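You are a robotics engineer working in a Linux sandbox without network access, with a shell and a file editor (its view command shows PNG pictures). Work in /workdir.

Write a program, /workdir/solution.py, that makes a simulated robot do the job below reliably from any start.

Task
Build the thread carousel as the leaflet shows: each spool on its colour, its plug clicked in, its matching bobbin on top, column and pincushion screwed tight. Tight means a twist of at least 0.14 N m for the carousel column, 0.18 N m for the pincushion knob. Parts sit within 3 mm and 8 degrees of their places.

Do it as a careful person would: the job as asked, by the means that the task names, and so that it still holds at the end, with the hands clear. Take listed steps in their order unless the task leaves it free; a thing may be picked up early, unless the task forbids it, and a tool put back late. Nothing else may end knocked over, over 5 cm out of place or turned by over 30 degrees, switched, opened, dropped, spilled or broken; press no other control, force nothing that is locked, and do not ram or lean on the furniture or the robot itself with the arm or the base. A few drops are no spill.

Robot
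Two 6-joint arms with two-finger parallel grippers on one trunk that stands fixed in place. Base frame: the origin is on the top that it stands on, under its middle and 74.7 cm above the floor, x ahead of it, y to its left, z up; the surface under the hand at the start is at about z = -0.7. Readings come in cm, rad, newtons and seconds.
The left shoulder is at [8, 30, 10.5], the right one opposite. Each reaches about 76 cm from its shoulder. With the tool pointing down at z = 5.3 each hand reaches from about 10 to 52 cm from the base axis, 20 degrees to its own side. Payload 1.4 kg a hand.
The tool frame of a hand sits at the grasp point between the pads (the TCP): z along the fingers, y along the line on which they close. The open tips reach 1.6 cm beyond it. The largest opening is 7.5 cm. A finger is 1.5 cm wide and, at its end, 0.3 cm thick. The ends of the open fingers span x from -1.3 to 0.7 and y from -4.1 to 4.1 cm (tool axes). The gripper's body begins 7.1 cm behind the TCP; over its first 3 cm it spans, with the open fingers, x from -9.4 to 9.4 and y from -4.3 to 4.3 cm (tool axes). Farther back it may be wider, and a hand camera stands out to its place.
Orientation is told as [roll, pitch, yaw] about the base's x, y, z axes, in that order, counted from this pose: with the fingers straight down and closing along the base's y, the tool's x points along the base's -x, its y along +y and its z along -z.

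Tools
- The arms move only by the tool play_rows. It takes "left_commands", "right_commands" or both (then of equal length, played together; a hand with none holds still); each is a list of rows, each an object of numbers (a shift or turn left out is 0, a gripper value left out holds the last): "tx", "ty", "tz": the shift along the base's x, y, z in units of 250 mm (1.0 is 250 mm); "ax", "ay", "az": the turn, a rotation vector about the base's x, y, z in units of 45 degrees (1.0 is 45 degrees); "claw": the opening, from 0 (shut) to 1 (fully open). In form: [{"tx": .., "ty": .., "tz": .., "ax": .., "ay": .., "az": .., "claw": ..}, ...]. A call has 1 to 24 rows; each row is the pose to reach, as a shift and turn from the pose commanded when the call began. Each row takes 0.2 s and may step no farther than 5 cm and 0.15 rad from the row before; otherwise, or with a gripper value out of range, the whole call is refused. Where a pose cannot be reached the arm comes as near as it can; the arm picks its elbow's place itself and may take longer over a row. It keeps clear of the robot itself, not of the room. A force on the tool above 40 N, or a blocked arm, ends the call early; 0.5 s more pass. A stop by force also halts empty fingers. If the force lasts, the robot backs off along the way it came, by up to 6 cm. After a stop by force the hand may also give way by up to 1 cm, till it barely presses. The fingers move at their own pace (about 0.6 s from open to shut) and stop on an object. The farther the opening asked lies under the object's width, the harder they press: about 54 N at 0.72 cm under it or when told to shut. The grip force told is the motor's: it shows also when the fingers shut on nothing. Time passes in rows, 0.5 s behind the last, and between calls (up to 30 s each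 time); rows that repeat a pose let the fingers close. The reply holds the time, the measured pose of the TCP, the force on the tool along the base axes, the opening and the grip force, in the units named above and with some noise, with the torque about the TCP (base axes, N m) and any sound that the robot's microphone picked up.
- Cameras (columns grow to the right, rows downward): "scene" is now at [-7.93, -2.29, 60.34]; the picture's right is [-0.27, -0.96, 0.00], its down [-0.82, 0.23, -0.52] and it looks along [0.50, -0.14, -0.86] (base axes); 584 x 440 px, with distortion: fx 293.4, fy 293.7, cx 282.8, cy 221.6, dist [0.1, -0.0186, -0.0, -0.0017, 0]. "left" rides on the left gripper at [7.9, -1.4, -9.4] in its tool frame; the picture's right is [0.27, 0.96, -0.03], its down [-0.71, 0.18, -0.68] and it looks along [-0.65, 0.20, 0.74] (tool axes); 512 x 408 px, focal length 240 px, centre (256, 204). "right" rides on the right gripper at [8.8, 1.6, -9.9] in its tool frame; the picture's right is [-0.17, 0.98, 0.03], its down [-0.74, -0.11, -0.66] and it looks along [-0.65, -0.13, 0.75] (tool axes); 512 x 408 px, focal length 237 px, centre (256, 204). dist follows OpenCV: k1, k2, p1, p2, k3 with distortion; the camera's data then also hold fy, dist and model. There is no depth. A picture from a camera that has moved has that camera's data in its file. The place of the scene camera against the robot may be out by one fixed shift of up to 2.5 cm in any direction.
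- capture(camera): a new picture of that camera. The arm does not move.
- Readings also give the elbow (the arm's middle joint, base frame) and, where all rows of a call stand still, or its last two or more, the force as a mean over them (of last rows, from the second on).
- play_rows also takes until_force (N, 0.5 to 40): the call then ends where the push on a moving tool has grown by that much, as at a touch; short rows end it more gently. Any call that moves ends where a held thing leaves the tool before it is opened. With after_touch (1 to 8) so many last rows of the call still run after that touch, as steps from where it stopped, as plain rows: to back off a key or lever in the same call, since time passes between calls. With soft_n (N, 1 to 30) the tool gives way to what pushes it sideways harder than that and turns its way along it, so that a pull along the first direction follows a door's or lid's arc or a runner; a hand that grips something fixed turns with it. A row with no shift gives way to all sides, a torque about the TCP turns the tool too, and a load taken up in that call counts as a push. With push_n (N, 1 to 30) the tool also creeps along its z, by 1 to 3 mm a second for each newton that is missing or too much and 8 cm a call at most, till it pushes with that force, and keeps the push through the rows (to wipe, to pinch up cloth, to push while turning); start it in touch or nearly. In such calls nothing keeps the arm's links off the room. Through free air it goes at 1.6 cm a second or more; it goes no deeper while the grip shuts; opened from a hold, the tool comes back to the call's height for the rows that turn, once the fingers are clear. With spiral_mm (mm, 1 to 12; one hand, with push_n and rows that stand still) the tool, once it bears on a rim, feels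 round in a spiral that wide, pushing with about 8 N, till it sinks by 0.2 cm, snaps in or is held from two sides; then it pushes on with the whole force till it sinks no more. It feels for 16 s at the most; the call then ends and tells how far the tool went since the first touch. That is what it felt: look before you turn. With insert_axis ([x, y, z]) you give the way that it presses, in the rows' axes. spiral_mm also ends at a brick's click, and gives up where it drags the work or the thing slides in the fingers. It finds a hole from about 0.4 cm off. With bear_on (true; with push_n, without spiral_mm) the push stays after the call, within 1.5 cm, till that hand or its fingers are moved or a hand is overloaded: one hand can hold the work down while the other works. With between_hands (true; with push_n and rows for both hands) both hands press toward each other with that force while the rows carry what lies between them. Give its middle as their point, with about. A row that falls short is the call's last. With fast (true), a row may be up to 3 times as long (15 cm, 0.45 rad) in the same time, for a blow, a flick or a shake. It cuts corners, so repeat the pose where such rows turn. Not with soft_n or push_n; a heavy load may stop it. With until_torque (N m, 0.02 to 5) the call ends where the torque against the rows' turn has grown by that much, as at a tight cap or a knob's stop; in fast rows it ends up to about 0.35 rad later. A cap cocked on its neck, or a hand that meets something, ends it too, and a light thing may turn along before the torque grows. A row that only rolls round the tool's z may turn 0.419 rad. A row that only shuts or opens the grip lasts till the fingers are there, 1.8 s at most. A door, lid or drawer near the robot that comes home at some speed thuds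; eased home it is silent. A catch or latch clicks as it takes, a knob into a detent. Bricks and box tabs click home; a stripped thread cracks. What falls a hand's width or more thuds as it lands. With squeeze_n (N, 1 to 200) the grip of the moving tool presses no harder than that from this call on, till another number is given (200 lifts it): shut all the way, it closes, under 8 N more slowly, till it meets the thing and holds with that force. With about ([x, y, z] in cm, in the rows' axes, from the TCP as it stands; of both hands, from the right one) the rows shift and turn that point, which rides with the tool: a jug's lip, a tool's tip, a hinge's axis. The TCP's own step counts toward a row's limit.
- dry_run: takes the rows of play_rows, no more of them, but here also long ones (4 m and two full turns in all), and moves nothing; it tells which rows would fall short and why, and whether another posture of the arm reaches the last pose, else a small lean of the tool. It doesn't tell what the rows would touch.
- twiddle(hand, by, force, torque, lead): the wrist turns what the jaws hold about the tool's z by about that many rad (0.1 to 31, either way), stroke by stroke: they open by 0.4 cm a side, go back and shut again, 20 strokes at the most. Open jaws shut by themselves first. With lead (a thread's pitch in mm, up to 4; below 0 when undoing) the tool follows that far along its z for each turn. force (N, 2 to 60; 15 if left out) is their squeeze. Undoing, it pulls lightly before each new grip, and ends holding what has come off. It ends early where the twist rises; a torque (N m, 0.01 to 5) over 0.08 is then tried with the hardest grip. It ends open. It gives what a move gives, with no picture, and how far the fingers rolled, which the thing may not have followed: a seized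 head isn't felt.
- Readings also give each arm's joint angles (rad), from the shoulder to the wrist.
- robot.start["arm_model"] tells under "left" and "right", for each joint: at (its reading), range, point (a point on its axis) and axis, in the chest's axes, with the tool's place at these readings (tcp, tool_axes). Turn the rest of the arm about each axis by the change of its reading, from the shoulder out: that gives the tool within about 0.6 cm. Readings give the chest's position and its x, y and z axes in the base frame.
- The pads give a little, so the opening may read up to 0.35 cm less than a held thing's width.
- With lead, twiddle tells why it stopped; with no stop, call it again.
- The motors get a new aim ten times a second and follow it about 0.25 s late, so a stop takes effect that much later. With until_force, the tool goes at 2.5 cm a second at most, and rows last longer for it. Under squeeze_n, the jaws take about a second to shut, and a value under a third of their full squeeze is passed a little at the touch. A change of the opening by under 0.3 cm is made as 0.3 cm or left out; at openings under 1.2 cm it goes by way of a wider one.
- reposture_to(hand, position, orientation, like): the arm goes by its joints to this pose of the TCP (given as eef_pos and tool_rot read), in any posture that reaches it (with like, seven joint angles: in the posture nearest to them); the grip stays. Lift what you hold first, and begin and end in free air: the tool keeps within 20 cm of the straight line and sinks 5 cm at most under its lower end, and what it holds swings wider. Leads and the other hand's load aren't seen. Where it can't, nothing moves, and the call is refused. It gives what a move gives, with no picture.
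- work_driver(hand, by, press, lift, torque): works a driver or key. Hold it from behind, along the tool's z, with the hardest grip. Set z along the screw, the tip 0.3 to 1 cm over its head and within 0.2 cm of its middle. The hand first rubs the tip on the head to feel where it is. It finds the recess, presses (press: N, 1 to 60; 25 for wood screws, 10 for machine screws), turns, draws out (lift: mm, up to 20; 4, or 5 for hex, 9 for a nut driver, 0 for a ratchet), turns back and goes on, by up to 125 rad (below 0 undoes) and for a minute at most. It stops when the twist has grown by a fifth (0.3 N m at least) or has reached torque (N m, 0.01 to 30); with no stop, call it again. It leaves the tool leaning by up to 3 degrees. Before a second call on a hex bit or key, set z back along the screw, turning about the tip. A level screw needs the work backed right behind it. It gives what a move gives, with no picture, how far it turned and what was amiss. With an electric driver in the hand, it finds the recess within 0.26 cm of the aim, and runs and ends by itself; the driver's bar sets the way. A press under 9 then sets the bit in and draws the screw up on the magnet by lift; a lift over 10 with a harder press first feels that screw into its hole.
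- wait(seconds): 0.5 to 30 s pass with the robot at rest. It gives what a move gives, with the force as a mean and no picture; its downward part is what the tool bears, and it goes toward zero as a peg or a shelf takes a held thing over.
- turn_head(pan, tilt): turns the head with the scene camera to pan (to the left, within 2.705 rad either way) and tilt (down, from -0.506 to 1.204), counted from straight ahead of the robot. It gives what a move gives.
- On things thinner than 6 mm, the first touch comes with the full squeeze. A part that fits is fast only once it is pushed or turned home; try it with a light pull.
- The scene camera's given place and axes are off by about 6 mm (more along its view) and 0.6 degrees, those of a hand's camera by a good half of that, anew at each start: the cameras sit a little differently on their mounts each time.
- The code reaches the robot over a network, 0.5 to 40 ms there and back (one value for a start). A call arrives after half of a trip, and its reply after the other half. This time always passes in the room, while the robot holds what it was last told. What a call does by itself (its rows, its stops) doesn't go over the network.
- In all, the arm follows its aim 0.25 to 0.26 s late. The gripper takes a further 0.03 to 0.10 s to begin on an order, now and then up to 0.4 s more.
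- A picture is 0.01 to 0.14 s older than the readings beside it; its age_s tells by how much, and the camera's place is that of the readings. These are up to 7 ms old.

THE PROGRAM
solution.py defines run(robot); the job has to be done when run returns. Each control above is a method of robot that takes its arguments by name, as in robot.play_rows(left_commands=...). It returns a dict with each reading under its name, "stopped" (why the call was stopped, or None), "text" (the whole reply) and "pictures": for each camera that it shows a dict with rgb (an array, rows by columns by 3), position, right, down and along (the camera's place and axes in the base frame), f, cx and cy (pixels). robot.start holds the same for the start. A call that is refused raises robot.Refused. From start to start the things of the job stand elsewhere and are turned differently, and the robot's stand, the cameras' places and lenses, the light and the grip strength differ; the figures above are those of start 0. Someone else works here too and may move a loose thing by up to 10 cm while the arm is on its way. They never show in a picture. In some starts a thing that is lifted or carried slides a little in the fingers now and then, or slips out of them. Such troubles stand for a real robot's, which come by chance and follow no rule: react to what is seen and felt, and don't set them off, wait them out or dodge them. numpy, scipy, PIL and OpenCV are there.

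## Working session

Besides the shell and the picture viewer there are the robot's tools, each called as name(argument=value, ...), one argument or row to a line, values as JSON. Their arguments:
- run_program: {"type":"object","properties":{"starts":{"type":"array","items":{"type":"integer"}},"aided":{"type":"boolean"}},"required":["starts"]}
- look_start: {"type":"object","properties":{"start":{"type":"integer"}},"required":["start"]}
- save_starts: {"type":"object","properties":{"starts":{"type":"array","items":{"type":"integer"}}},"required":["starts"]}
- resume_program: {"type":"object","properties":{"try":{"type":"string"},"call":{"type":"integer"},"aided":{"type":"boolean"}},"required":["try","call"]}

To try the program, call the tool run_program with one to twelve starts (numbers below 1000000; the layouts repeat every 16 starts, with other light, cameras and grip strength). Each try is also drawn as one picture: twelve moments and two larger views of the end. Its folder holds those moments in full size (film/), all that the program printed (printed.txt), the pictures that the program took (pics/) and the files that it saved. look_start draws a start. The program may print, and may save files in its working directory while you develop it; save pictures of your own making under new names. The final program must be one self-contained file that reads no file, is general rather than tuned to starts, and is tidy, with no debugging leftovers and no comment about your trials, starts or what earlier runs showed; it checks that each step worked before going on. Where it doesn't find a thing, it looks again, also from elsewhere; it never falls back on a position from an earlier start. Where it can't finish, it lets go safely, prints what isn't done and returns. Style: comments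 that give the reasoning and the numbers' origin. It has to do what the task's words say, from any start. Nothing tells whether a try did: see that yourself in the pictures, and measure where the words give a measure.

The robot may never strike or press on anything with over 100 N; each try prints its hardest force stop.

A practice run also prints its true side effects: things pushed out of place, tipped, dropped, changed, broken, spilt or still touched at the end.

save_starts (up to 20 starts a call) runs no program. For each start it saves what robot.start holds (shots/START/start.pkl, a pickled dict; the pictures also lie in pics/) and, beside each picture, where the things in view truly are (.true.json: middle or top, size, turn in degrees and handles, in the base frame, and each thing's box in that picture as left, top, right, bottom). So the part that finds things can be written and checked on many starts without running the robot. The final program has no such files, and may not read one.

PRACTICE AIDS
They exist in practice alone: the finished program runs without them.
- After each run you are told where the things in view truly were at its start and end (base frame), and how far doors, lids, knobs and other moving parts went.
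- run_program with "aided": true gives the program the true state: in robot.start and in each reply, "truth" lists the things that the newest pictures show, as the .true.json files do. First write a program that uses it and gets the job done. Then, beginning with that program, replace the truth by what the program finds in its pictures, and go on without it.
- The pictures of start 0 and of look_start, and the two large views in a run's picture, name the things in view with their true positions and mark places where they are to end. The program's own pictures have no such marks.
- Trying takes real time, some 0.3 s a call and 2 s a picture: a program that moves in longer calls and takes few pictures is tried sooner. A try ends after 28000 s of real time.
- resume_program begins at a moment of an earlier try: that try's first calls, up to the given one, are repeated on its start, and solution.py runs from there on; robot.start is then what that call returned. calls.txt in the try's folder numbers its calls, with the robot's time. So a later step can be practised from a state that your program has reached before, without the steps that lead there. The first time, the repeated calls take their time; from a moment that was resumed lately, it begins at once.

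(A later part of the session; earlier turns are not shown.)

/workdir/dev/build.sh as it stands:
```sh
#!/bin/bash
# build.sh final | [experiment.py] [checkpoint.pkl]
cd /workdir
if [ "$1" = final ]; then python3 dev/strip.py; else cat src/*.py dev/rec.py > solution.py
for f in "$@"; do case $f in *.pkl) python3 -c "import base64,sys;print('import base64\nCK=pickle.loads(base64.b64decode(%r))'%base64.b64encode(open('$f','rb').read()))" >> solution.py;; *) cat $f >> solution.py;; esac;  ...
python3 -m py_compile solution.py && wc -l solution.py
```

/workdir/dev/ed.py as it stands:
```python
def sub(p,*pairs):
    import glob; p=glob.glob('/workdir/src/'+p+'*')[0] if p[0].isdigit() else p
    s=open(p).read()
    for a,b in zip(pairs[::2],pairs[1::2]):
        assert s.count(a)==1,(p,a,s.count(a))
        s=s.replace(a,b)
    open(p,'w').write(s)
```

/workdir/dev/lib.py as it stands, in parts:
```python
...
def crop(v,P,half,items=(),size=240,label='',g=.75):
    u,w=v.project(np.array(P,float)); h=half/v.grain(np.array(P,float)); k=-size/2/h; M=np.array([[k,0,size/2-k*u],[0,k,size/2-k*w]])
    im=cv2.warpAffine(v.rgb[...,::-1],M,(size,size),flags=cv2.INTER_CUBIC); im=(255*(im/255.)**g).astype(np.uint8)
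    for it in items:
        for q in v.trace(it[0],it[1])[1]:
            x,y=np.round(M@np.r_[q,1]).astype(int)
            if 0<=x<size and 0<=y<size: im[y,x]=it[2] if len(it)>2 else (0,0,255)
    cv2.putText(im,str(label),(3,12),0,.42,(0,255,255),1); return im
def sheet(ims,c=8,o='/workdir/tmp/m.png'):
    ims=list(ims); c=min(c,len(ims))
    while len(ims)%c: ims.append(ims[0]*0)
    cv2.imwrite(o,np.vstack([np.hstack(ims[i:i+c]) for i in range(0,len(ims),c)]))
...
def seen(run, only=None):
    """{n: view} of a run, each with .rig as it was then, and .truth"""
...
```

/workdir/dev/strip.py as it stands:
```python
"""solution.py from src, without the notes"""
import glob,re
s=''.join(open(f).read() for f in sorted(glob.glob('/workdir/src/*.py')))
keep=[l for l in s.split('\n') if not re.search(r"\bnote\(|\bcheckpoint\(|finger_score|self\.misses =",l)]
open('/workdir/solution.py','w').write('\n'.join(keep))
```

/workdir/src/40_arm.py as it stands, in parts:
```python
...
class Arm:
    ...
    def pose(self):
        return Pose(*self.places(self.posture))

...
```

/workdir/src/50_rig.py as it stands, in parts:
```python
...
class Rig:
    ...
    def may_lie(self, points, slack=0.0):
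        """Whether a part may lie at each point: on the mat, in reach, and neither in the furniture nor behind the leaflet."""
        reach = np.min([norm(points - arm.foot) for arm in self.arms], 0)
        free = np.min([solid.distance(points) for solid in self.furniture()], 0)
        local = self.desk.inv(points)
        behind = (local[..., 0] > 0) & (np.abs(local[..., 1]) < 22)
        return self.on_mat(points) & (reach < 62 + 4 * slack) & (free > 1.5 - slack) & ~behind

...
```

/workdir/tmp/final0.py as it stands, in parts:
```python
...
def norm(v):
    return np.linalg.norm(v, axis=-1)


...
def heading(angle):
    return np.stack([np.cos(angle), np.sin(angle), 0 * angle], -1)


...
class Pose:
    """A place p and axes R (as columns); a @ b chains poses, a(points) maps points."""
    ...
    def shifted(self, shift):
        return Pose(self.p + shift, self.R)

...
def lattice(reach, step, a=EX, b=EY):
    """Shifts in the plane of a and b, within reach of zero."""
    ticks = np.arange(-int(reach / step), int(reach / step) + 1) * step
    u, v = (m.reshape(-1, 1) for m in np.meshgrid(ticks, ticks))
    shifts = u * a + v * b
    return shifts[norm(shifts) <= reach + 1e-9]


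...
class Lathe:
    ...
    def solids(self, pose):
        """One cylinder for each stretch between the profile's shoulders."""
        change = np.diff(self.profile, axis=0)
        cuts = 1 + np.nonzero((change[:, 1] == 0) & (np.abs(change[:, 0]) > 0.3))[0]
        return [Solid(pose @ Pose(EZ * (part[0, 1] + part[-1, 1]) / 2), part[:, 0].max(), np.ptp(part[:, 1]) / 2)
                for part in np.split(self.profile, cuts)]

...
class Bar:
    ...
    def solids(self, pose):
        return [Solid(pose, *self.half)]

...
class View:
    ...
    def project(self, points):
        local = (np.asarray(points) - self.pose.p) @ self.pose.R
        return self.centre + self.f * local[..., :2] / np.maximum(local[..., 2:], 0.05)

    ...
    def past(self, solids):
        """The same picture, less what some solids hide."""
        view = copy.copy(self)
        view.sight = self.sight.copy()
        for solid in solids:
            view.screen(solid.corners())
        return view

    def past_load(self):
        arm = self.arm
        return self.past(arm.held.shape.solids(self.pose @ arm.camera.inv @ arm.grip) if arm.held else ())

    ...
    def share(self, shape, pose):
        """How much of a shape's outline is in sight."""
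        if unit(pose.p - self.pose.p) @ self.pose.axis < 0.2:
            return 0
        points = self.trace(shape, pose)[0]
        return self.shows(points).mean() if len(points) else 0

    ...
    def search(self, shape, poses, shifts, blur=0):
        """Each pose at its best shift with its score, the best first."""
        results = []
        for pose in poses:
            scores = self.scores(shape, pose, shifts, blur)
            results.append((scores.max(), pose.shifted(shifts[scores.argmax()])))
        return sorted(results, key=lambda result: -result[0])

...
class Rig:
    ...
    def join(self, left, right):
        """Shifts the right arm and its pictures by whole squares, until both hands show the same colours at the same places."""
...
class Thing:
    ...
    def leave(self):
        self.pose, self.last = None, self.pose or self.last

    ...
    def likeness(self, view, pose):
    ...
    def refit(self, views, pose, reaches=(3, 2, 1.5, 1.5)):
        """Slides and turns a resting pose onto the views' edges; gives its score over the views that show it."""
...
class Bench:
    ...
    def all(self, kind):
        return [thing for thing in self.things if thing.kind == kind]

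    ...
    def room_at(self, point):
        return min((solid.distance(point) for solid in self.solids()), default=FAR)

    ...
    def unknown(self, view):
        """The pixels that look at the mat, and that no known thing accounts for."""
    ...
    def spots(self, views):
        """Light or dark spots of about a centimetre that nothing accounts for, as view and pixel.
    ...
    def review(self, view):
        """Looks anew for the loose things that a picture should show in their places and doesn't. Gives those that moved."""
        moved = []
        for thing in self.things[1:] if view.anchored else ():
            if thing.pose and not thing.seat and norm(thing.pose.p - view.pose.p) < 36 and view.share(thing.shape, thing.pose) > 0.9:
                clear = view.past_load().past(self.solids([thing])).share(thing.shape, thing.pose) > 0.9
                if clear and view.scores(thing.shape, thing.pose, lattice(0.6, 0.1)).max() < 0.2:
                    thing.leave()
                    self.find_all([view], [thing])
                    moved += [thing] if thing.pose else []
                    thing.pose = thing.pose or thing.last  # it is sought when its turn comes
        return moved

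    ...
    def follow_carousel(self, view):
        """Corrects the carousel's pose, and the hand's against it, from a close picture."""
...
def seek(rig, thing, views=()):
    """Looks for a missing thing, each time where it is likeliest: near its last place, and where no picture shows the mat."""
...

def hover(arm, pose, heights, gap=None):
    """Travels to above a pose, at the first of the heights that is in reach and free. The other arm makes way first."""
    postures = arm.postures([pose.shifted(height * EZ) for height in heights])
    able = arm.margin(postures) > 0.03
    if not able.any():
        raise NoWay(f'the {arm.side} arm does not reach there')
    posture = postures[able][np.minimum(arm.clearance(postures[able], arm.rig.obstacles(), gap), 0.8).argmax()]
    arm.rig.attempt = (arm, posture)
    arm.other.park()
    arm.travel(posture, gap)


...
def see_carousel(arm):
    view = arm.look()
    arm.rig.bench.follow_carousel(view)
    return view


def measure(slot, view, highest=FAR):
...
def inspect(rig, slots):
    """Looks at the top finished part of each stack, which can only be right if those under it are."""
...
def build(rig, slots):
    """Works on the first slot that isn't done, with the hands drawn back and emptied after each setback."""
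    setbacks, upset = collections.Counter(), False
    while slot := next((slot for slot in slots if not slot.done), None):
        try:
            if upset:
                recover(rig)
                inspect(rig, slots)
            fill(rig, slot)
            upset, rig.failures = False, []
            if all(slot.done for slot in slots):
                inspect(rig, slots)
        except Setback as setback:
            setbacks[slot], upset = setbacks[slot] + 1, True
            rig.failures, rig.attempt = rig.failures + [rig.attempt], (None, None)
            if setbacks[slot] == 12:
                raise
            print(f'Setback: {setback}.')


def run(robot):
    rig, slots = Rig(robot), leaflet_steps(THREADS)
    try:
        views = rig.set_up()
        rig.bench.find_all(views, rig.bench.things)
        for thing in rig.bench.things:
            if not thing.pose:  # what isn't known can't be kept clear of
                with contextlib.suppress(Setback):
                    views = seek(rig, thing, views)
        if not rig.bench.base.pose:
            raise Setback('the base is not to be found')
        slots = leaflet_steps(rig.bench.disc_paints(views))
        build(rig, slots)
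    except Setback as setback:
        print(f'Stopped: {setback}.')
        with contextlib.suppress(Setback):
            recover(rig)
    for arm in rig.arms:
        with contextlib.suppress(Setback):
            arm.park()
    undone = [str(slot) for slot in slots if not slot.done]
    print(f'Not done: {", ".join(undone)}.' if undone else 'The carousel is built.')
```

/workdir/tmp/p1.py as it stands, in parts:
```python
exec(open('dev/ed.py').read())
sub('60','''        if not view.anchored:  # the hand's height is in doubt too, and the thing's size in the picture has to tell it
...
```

View /workdir/tmp/m.png

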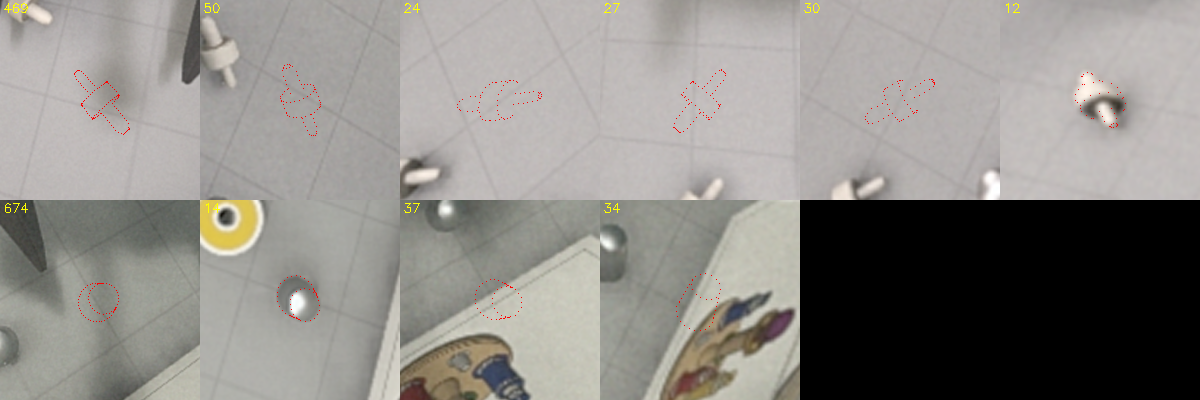

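```bash
cd /workdir && cat > tmp/a.py <<'E'
exec(open('dev/lib.py').read())
import collections
S=collections.defaultdict(list); rng=np.random.default_rng(0)
for run,stale,upto in (('040_start206',(10.5,7.2),469),('040_start208',(52.7,10),674),('040_start200',(0,0),300),('040_start207',(0,0),300),('040_start202',(0,0),300)):
    V=seen('runs/'+run,range(upto)); L=[]
    for n,view in V.items():
        B=view.rig.bench
        for t in B.things[1:] if view.anchored else ():
            if t.pose and not t.seat and norm(t.pose.p-view.pose.p)<36 and view.share(t.shape,t.pose)>.9 and view.past_load().past(B.solids([t])).share(t.shape,t.pose)>.9:
                def sc(pose):
                    s,p=view.search(t.shape,[pose],lattice(.6,.1))[0]; return s,t.likeness(view,p)
                s=sc(t.pose)
                if norm(t.pose.p[:2]-stale)<1: L.append((n,round(float(s[0]),2),round(float(s[1]),2)))
                else:
                    S[t.kind,1].append(s); p=t.pose.shifted(7*heading(np.array(rng.uniform(0,7))))
                    if B.room_at(p.p)>4 and view.rig.may_lie(p.p) and view.past_load().past(B.solids()).share(t.shape,p)>.9: S[t.kind,0].append(sc(p))
    print(run,L[:24])
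for k in sorted(S): print(k,len(S[k]),*np.percentile(S[k],[0,1,5,50] if k[1] else [50,80,95,100],axis=0).T)
E
python3 tmp/a.py; sed -n 98,175p src/50_rig.py
```

```text
040_start206 [(72, 0.42, 0.58), (74, 0.38, 0.56), (279, 0.55, 0.76), (291, 0.5, 0.42), (294, 0.59, 0.25), (426, 0.5, 0.6), (429, 0.53, 0.82)]
040_start208 [(86, 0.63, 0.71), (88, 0.71, 0.71), (90, 0.76, 0.76), (92, 0.75, 0.75), (202, 0.11, 0.11), (204, 0.08, 0.06), (209, 0.07, 0.06), (251, 0.07, 0.07), (261, 0.07, 0.07), (263, 0.05, 0.06), (387, 0.02, 0.02), (390, 0.02, 0.02), (531, 0.06, 0.07), (533, 0.06, 0.06), (535, 0.07, 0.08), (547, 0.03, 0.03), (555, 0.02, 0.02), (560, 0.09, 0.09), (565, 0.17, 0.16), (613, 0.06, 0.09), (622, 0.05, 0.05), (661, 0.02, 0.02), (664, 0.04, 0.04), (669, 0.05, 0.06)]
040_start200 []
040_start207 []
040_start202 []
('block', 1) 2 [0.59 0.59 0.6  0.74] [0.59 0.6  0.61 0.75]
('bobbin', 0) 59 [0.05 0.09 0.12 0.19] [0.06 0.08 0.12 0.18]
('bobbin', 1) 210 [0.06 0.64 0.73 0.9 ] [0.07 0.69 0.78 0.9 ]
('column', 0) 1 [0.05 0.05 0.05 0.05] [0.03 0.03 0.03 0.03]
('column', 1) 21 [0.12 0.23 0.67 0.75] [0.11 0.22 0.64 0.76]
('dish', 1) 11 [0.8  0.8  0.8  0.82] [0.8  0.8  0.8  0.83]
('knob', 0) 7 [0.06 0.07 0.09 0.09] [0.04 0.06 0.08 0.08]
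('knob', 1) 37 [0.14 0.33 0.71 0.81] [0.14 0.35 0.72 0.81]
('plug', 0) 42 [0.04 0.07 0.11 0.11] [-0.04  0.01  0.09  0.16]
('plug', 1) 142 [0.   0.03 0.34 0.52] [-0.33 -0.25 -0.13  0.73]
('spool', 0) 25 [0.07 0.11 0.12 0.14] [0.05 0.1  0.11 0.14]
('spool', 1) 95 [0.03 0.59 0.71 0.82] [0.02 0.6  0.7  0.83]
('thimble', 0) 6 [0.06 0.07 0.08 0.08] [0.06 0.08 0.08 0.08]
('thimble', 1) 34 [0.04 0.19 0.57 0.78] [0.05 0.21 0.61 0.84]
        pose = self.stand @ self.leaflet
        for view in views:
            view.sight = np.minimum(view.frame(), view.arm.shape().sight(view))
        shifts = lattice(5, 0.3)
        foot = Pose((*pose.p[:2], 0.45), swing(EY, unit(pose.R[:, 1] * [1, 1, 0])) @ turn(30 * DEG * EY))
        guesses = [foot.turned(yaw * DEG * EZ, foot.p) for yaw in (-3, -1.5, 0, 1.5, 3)]
        scores = np.array([sum(view.scores(LEAFLET, guess, shifts, 2) for view in views) for guess in guesses])
        k, j = np.unravel_index(scores.argmax(), scores.shape)
        pose = fit(views, LEAFLET, guesses[k].shifted(shifts[j]), [1, 1, 0.02, 0, 0, 0.03], reaches=(5, 3, 2))
        self.leaflet = self.stand.inv @ pose
        for view in views:
            view.arm.screen(view)

    def set_up(self):
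        """Finds the cameras on their brackets, the leaflet, and the arms' errors. Gives pictures of the whole mat."""
        for arm in self.arms:
            arm.travel(arm.rest, WIDEST)
        self.find_leaflet()
        surveys = [self.survey(arm) for arm in self.arms]
        left, right = map(self.calibrate, self.arms, surveys)
        self.join(left, right)
        self.refine_leaflet(left + right)
        return left + right

    def survey(self, arm):
        """Pictures of an arm's half of the mat from some 30 cm up."""
        arm.other.park()
        spots = [self.stand(arm.chain.foot + reach * heading(np.array(bearing * arm.inward))) for bearing, reach in SURVEY]
        return [view for spot in spots if self.on_mat(spot) and (view := arm.look_at(spot, 33))]

    def calibrate(self, arm, survey):
        """Fits an arm's errors to the camera poses that the grid gave. Gives the same pictures with their exact poses."""
        rough = [view for view in survey if view.anchored]
        if len(rough) < 3:
            raise Setback(f'the {arm.side} camera does not make out the mat')
        arm.find_camera([view.picture for view in survey])
        hands = [view.pose @ arm.camera.inv for view in rough]
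        hubs = np.array([hand(-arm.chain.hand) for hand in hands])
        read = np.array([arm.chain.joints(view.posture)[3] for view in rough])
        # The grid tells places only up to whole squares: take the stand at which all wrists agree on the squares' phase.
        stands = [self.stand.turned(yaw * EZ, self.stand.p) for yaw in np.arange(-9, 9, 0.2) * DEG]
        phases = np.array([np.exp(2j * np.pi / CELL * (hubs - stand(read))).sum(0) for stand in stands])
        best = np.abs(phases[:, :2]).sum(1).argmax()
        self.stand = stands[best].shifted(np.angle(phases[best]) * CELL / 2 / np.pi)
        for view, hand, squares in zip(rough, hands, np.round((hubs - self.stand(read)) / CELL)):
            arm.records.append((view.posture, hand.shifted(-squares * [CELL, CELL, 0])))
        arm.calibrate()
        return [arm.view_of(view.picture, view.posture) for view in survey]

    def join(self, left, right):
        """Shifts the right arm and its pictures by whole squares, until both hands show the same colours at the same places."""
        spots = self.stand(lattice(30, 0.6) + 35 * EX + EZ)

        def colours(views, spots):
            shown = np.array([view.shows(spots) & (norm(spots - view.pose.p) < 55) for view in views])
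            maps = [view.colours(view.sight == FAR) for view in views]
            seen = [sample(np.dstack([m.real, m.imag]), view.project(spots)) for m, view in zip(maps, views)]
            return (seen * shown[..., None]).sum(0) / (shown.sum(0)[:, None] + 0.5)

        shifts, known = lattice(2.3 * CELL, CELL), colours(left, spots)
        agreement = [np.sum(known * colours(right, spots - shift)) for shift in shifts]
        arm, shift = self.arms[1], shifts[np.argmax(agreement)]
        note('join', shift, np.sort(agreement)[::-1][:3] / np.max(agreement))
        arm.mount = arm.mount.shifted(shift)
        arm.records = [(posture, hand.shifted(shift)) for posture, hand in arm.records]
        for view in right:
            view.pose = view.pose.shifted(shift)
        self.find_stand()
        for arm in self.arms:
            arm.calibrate()

    def find_stand(self):
        """In their home postures, the hands are where they are read to within 3 mm; that ties the base frame down."""
        def between(left, right):
            return Pose((left + right) / 2, swing(EY, unit((left - right) * [1, 1, 0])))

        truly = between(*(arm.places(arm.home)[0] for arm in self.arms))
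        self.stand = truly @ between(*(arm.chain.tool(arm.home)[0] for arm in self.arms)).inv
```

```bash
cd /workdir && for d in runs/040_*; do echo "${d:14}" $(grep REVIEW $d/notes.txt | sed 's/ [0-9]*s\] REVIEW//; s/^\[//' | head -4 | tr '\n' '|') $(grep -c REVIEW $d/notes.txt); done; cat > tmp/a.py <<'E'
exec(open('dev/lib.py').read())
ims=[]
V=seen('runs/040_start208',[92,202,204,209,251,261,387,531,547,560,613,661])
for n,v in V.items():
    B=v.rig.bench; t=B.all('thimble')[0]; new=Pose((51.99,4.74,1)); t.leave(); u=v.project(new.p).round().astype(int)
    sp=B.spots([v]); d=[norm(p-u) for _,p in sp]
    print(n,u,round(v.share(t.shape,new),2),B.unknown(v)[min(u[1],407),min(u[0],511)],round(t.refit([v],new)[0],2),len(sp),d and (int(np.argmin(d)),round(min(d))),abs(v.colour[min(u[1],407),min(u[0],511)]).round(2))
    ims.append(crop(v,new.p,7,[(t.shape,t.last)],label=n,size=200))
sheet(ims,6)
E
python3 tmp/a.py
```

```text
101 0
200 0
201 0
202 0
203 0
204 0
205 0
206 0
207 0
208 251 thimble None|560 thimble None| 2
213 0
214 164 red spool [ 3.13 7.76 -0. ]| 1
92 [ 90 189] 1.0 True 0.04 92 (85, 20) 0.01
202 [ 64 158] 1.0 True 0.8 51 (7, 11) 0.02
204 [ 59 183] 1.0 True 0.76 101 (11, 7) 0.02
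209 [ 60 182] 1.0 True 0.77 81 (1, 11) 0.0
251 [-39 207] 0.0 False 0 146 (9, 57) 0.04
261 [102 215] 1.0 True 0.8 74 (6, 4) 0.02
387 [370 122] 1.0 True 0.81 59 (1, 3) 0.01
531 [162 122] 1.0 True 0.87 80 (0, 2) 0.05
547 [ 66 166] 1.0 True 0.82 77 (0, 4) 0.01
560 [-52 159] 0.0 True 0 170 (10, 93) 0.03
613 [231 199] 1.0 True 0.71 83 (5, 7) 0.01
661 [ 65 167] 1.0 True 0.81 87 (0, 4) 0.05
```

View /workdir/tmp/m.png

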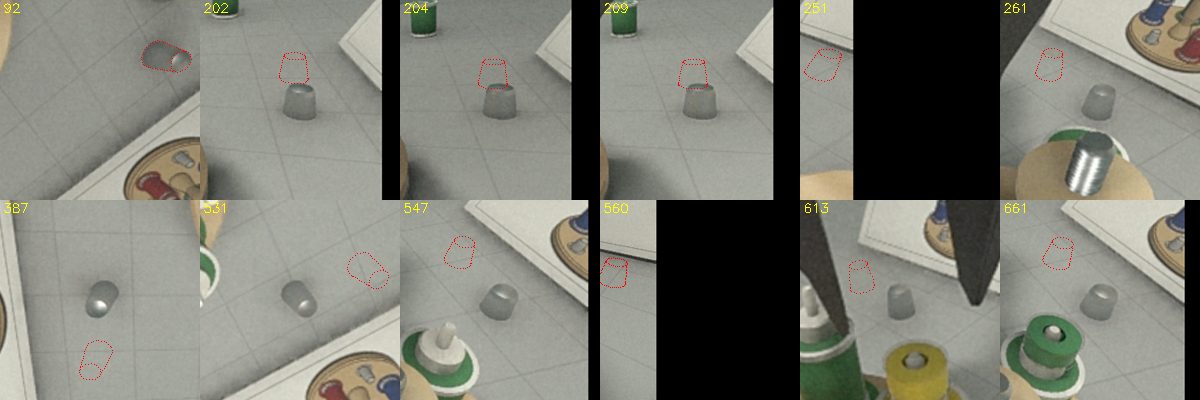

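```bash
cd /workdir && cat > tmp/p.py <<'E'
exec(open('dev/ed.py').read())
sub('60', """                    thing.pose = thing.pose or thing.last  # it is sought when its turn comes
""", "")
sub('90', """    arm.rig.bench.follow_carousel(view)
    return view
""", """    arm.rig.bench.follow_carousel(view)
    arm.rig.bench.review(view)
    return view
""", """            if all(slot.done for slot in slots):
                inspect(rig, slots)
""", """            if all(slot.done for slot in slots):
                inspect(rig, slots)
            take_stock(rig, [thing for thing in rig.bench.things if thing.last])
""", """        for thing in rig.bench.things:
            if not thing.pose:  # what isn't known can't be kept clear of
                with contextlib.suppress(Setback):
                    views = seek(rig, thing, views)
""", """        views = take_stock(rig, rig.bench.things, views)
""")
sub('80', """def hover(arm,""", '''def take_stock(rig, things, views=()):
    """Seeks those of the things that are missing: what isn't known can't be kept clear of. Gives all the pictures."""
    for thing in things:
        if not thing.pose:
            with contextlib.suppress(Setback):
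                views = seek(rig, thing, views)
    return views


def hover(arm,''')
E
python3 tmp/p.py; cat > tmp/a.py <<'E'
exec(open('dev/lib.py').read())
for run in sys.argv[1:]:
    L=[]
    def note(*a):
        if a[0]=='REVIEW': L.append(f'{n} {a[1]} {None if a[2] is None else a[2].round(1)}')
    for lo in range(60,960,300):
      for n,v in seen(run,range(lo,lo+300)).items():
        if len(L)<7: v.rig.bench.review(v)
    print(run[14:],'|'.join(L),flush=True)
E
(python3 tmp/a.py runs/040_start{101,200,201,202,203} & python3 tmp/a.py runs/040_start{204,205,206,207,208,214}; wait) | sed 's/  */ /g'
```

```text
101 
204 
205 
200 
206 
201 
207 
202 
203 
208 202 thimble None|204 thimble [-0.7 -5.2 0. ]|209 thimble [-0.3 -3.7 -0.1]|251 thimble None|261 thimble [-0.7 -5.3 0. ]|263 thimble None|387 thimble [-0.7 -5.3 0. ]
214 
```

```bash
cd /workdir && cat runs/040_*/notes.txt runs/037_*/notes.txt | grep -o "'heard': '[^']*'" | sort | uniq -c; for d in runs/040_*; do echo "${d:14} snaps $(grep -c "heard': 'snap" $d/notes.txt)" $(grep -E "tighten|stroke" $d/notes.txt | awk '{printf "%s ", ($3=="stroke")?"|":substr($4,1,4)}'); done; dev/s 040 2>/dev/null | grep -v "^$" | cut -c1-110 | grep -vE "213|SEEK|painted|PERCHED|not to be" | head -50
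```

```text
     88 'heard': 'snap'
      1 'heard': 'thud'
101 snaps 4 | 0.19 0.32 0.35 0.53 | 0.02 -0.0 0.01 0.00 0.01 0.00 0.01 0.16 0.23 0.28 0.19 0.23 0.31 0.35
200 snaps 4 | 0.28 0.43 | 0.07 0.11 0.08 0.15 0.17 0.19 0.23 0.16 0.35 0.41
201 snaps 4 | 0.18 0.50 | 0.22 0.39
202 snaps 4 | 0.17 0.30 0.30 0.38 | 0.02 0.00 0.01 0.02 0.06 0.05 0.07 0.18 0.30 0.35 0.42
203 snaps 4 | 0.18 0.34 0.48 | 0.05 0.02 0.01 0.08 0.07 0.05 0.02 0.24 0.42
204 snaps 4 | 0.31 0.36 | 0.03 0.02 0.04 0.00 0.03 0.05 0.00 0.28 0.38
205 snaps 4 | 0.18 0.5 | 0.00 0.01 0.03 0.01 -0.0 0.00 0.03 -0.0 0.02 -0.0 0.02 -0.0 0.02 0.02 0.15 0.36
206 snaps 4 | 0.22 0.37 | 0.03 0.02 -0.0 0.02 -0.0 0.0 0.02 0.03 0.03 0.01 0.01 0.02 -0.0 0.03 0.2 0.31 0.37
207 snaps 4 | 0.12 0.34 0.51 | -0.0 0.06 0.02 0.03 0.00 0.00 -0.0 0.14 0.30 0.37
208 snaps 4 | 0.15 0.30 0.54 | -0.0 0.03 0.04 0.06 0.02 0.07 0.06 0.20 0.35 0.38
213 snaps 0
214 snaps 4 | 0.19 0.22 0.33 0.55 | 0.10 0.06 0.07 0.06 0.06 0.05 0.02 0.04 0.06 0.00 0.06 0.04 0.09 0.03 0.18 0.30 0.4
== 040_start101
211 SLID yellow spool .58 .88 [-.14 -. -.11] [.46 -.2 .17] 3.16 
286 plan plug 4.13 right 1.03 .83 -75.76 .02 [17.87 -13.7 .92] 
466 follow plug .41 [-.02 -.04 .] .03 True 
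892 height green bobbin .0 .0 
== 040_start200
324 settle 1 [-.03 -.05 -.55] [-2.2, 2.5, -2.4] 
338 plan plug 6.58 right 1.22 .81 88.59 .13 [17.62 -9.9 .92] 
346 follow plug .38 [-.01 . .] .43 True 
364 plan plug 4.74 right .94 3.80 -65.0 .0 None 
474 plan plug 4.50 right .50 .69 -90.0 .0 [14.9 -43.33 .92] 
681 settle 1 [.16 .11 .58] [.6, -.4, -.5] 
930 height yellow bobbin .0 .0 
934 height blue bobbin .0 .0 
== 040_start201
62 reply play_rows stopped in row 9 (right hand): the held thing left the tool; the commanded pose is now the 
62 SETBACK the column slipped out of the fingers 
100 settle 2 [.07 .04 -.5] [10.1, 2.6, -.3] 
278 SLID blue spool .61 .92 [.14 . .11] [.22 .28 .13] 3.17 
370 plan plug 4.05 left .40 .46 90.0 .0 [27.02 14.73 .92] 
432 plan plug 4.51 left 1.61 .54 80.0 .0 [27.31 -.27 .92] 
473 settle 1 [-.04 -.07 -.42] [-2.7, -.8, -.5] 
715 settle 1 [.08 -.04 .41] [8.3, 8.0, 4.6] 
743 lower 0 [.23 -.22 1.1] .9 [-3.6, 1.1, .8] @knob
747 align -.17 [.25 -.18 .09] [. . 1.] @knob
819 settle 1 [. .13 -.41] [-6.2, 6.6, -4.6] 
870 height green bobbin .0 -.0 
874 height blue bobbin .0 -.0 
877 height knob .0 -.0 
== 040_start202
350 plan plug 5.23 right 1.39 1.37 110.0 .0 [31.39 2.75 .92] 
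421 follow plug .90 [-.06 -.09 .] 177.77 True 
421 plan plug 4.34 right .85 .59 -120.0 .0 [40.68 .82 .92] 
494 plan plug 4.49 right .49 .43 90.0 .0 [34.72 .12 .92] 
840 height yellow bobbin .0 -.0 
== 040_start203
237 plan blue spool 4.07 right 2.39 1.12 -40.0 .0 [39.74 -24.51 2.25] 
240 unanchored .80 [-.14 .33 .29] 
240 follow blue spool .80 [-. . .] .00 False 
243 unanchored .73 [-.06 .33 .25] 
243 follow blue spool .73 [-. . .] .01 False 
425 ENDS .17 
438 follow plug .41 [.01 -. .] .16 True 
806 height green bobbin .0 -.0 
809 height blue bobbin .0 -.0 
== 040_start204
254 settle 2 [-.46 .26 -.57] [6.1, -3.0, -1.3] 
254 at grasp [.28 .55 -.5] @blue spool
835 height green bobbin .0 .0 
841 height thimble .0 .0 
```

```bash
cd /workdir && (python3 dev/dry.py 0 1 2 3 4 5 6 7 > tmp/d0.txt 2>&1 & python3 dev/dry.py 8 9 10 11 12 13 14 15 > tmp/d1.txt 2>&1; wait); cat tmp/d0.txt tmp/d1.txt | awk '{printf "%s %s", $1, $3; for(i=5;i<=NF;i++) if ($i ~ /\(|!|\[|FAIL|inf|Error/) printf " %s", $i; print ""}'; dev/build.sh
```

```text
L0 861s
L1 826s pl4.3l60(1.0,3.3)
L2 906s pl3.2l60(1.0,2.2) pl6.1l-65(0.8,5.3)
L3 835s pl4.9r116>(2.1,0.6) pl9.3r71s40>(3.0,1.7) pl5.5r-60(1.8,3.7)
L4 811s
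L5 891s
L6 890s
L7 865s
L8 861s pl4.5r-60(1.8,2.7) pl3.1r60(0.9,2.2) kn3.1r-20(2.5,0.6)
L9 913s
L11 862s
L12 883s
L13 907s pl5.3r110s50>(2.3,1.8)
L14 825s
L15 862s pl3.3l60(0.9,2.4) pl3.6r60(1.4,2.2) pl3.1r60(0.7,2.4)
2432 solution.py
```

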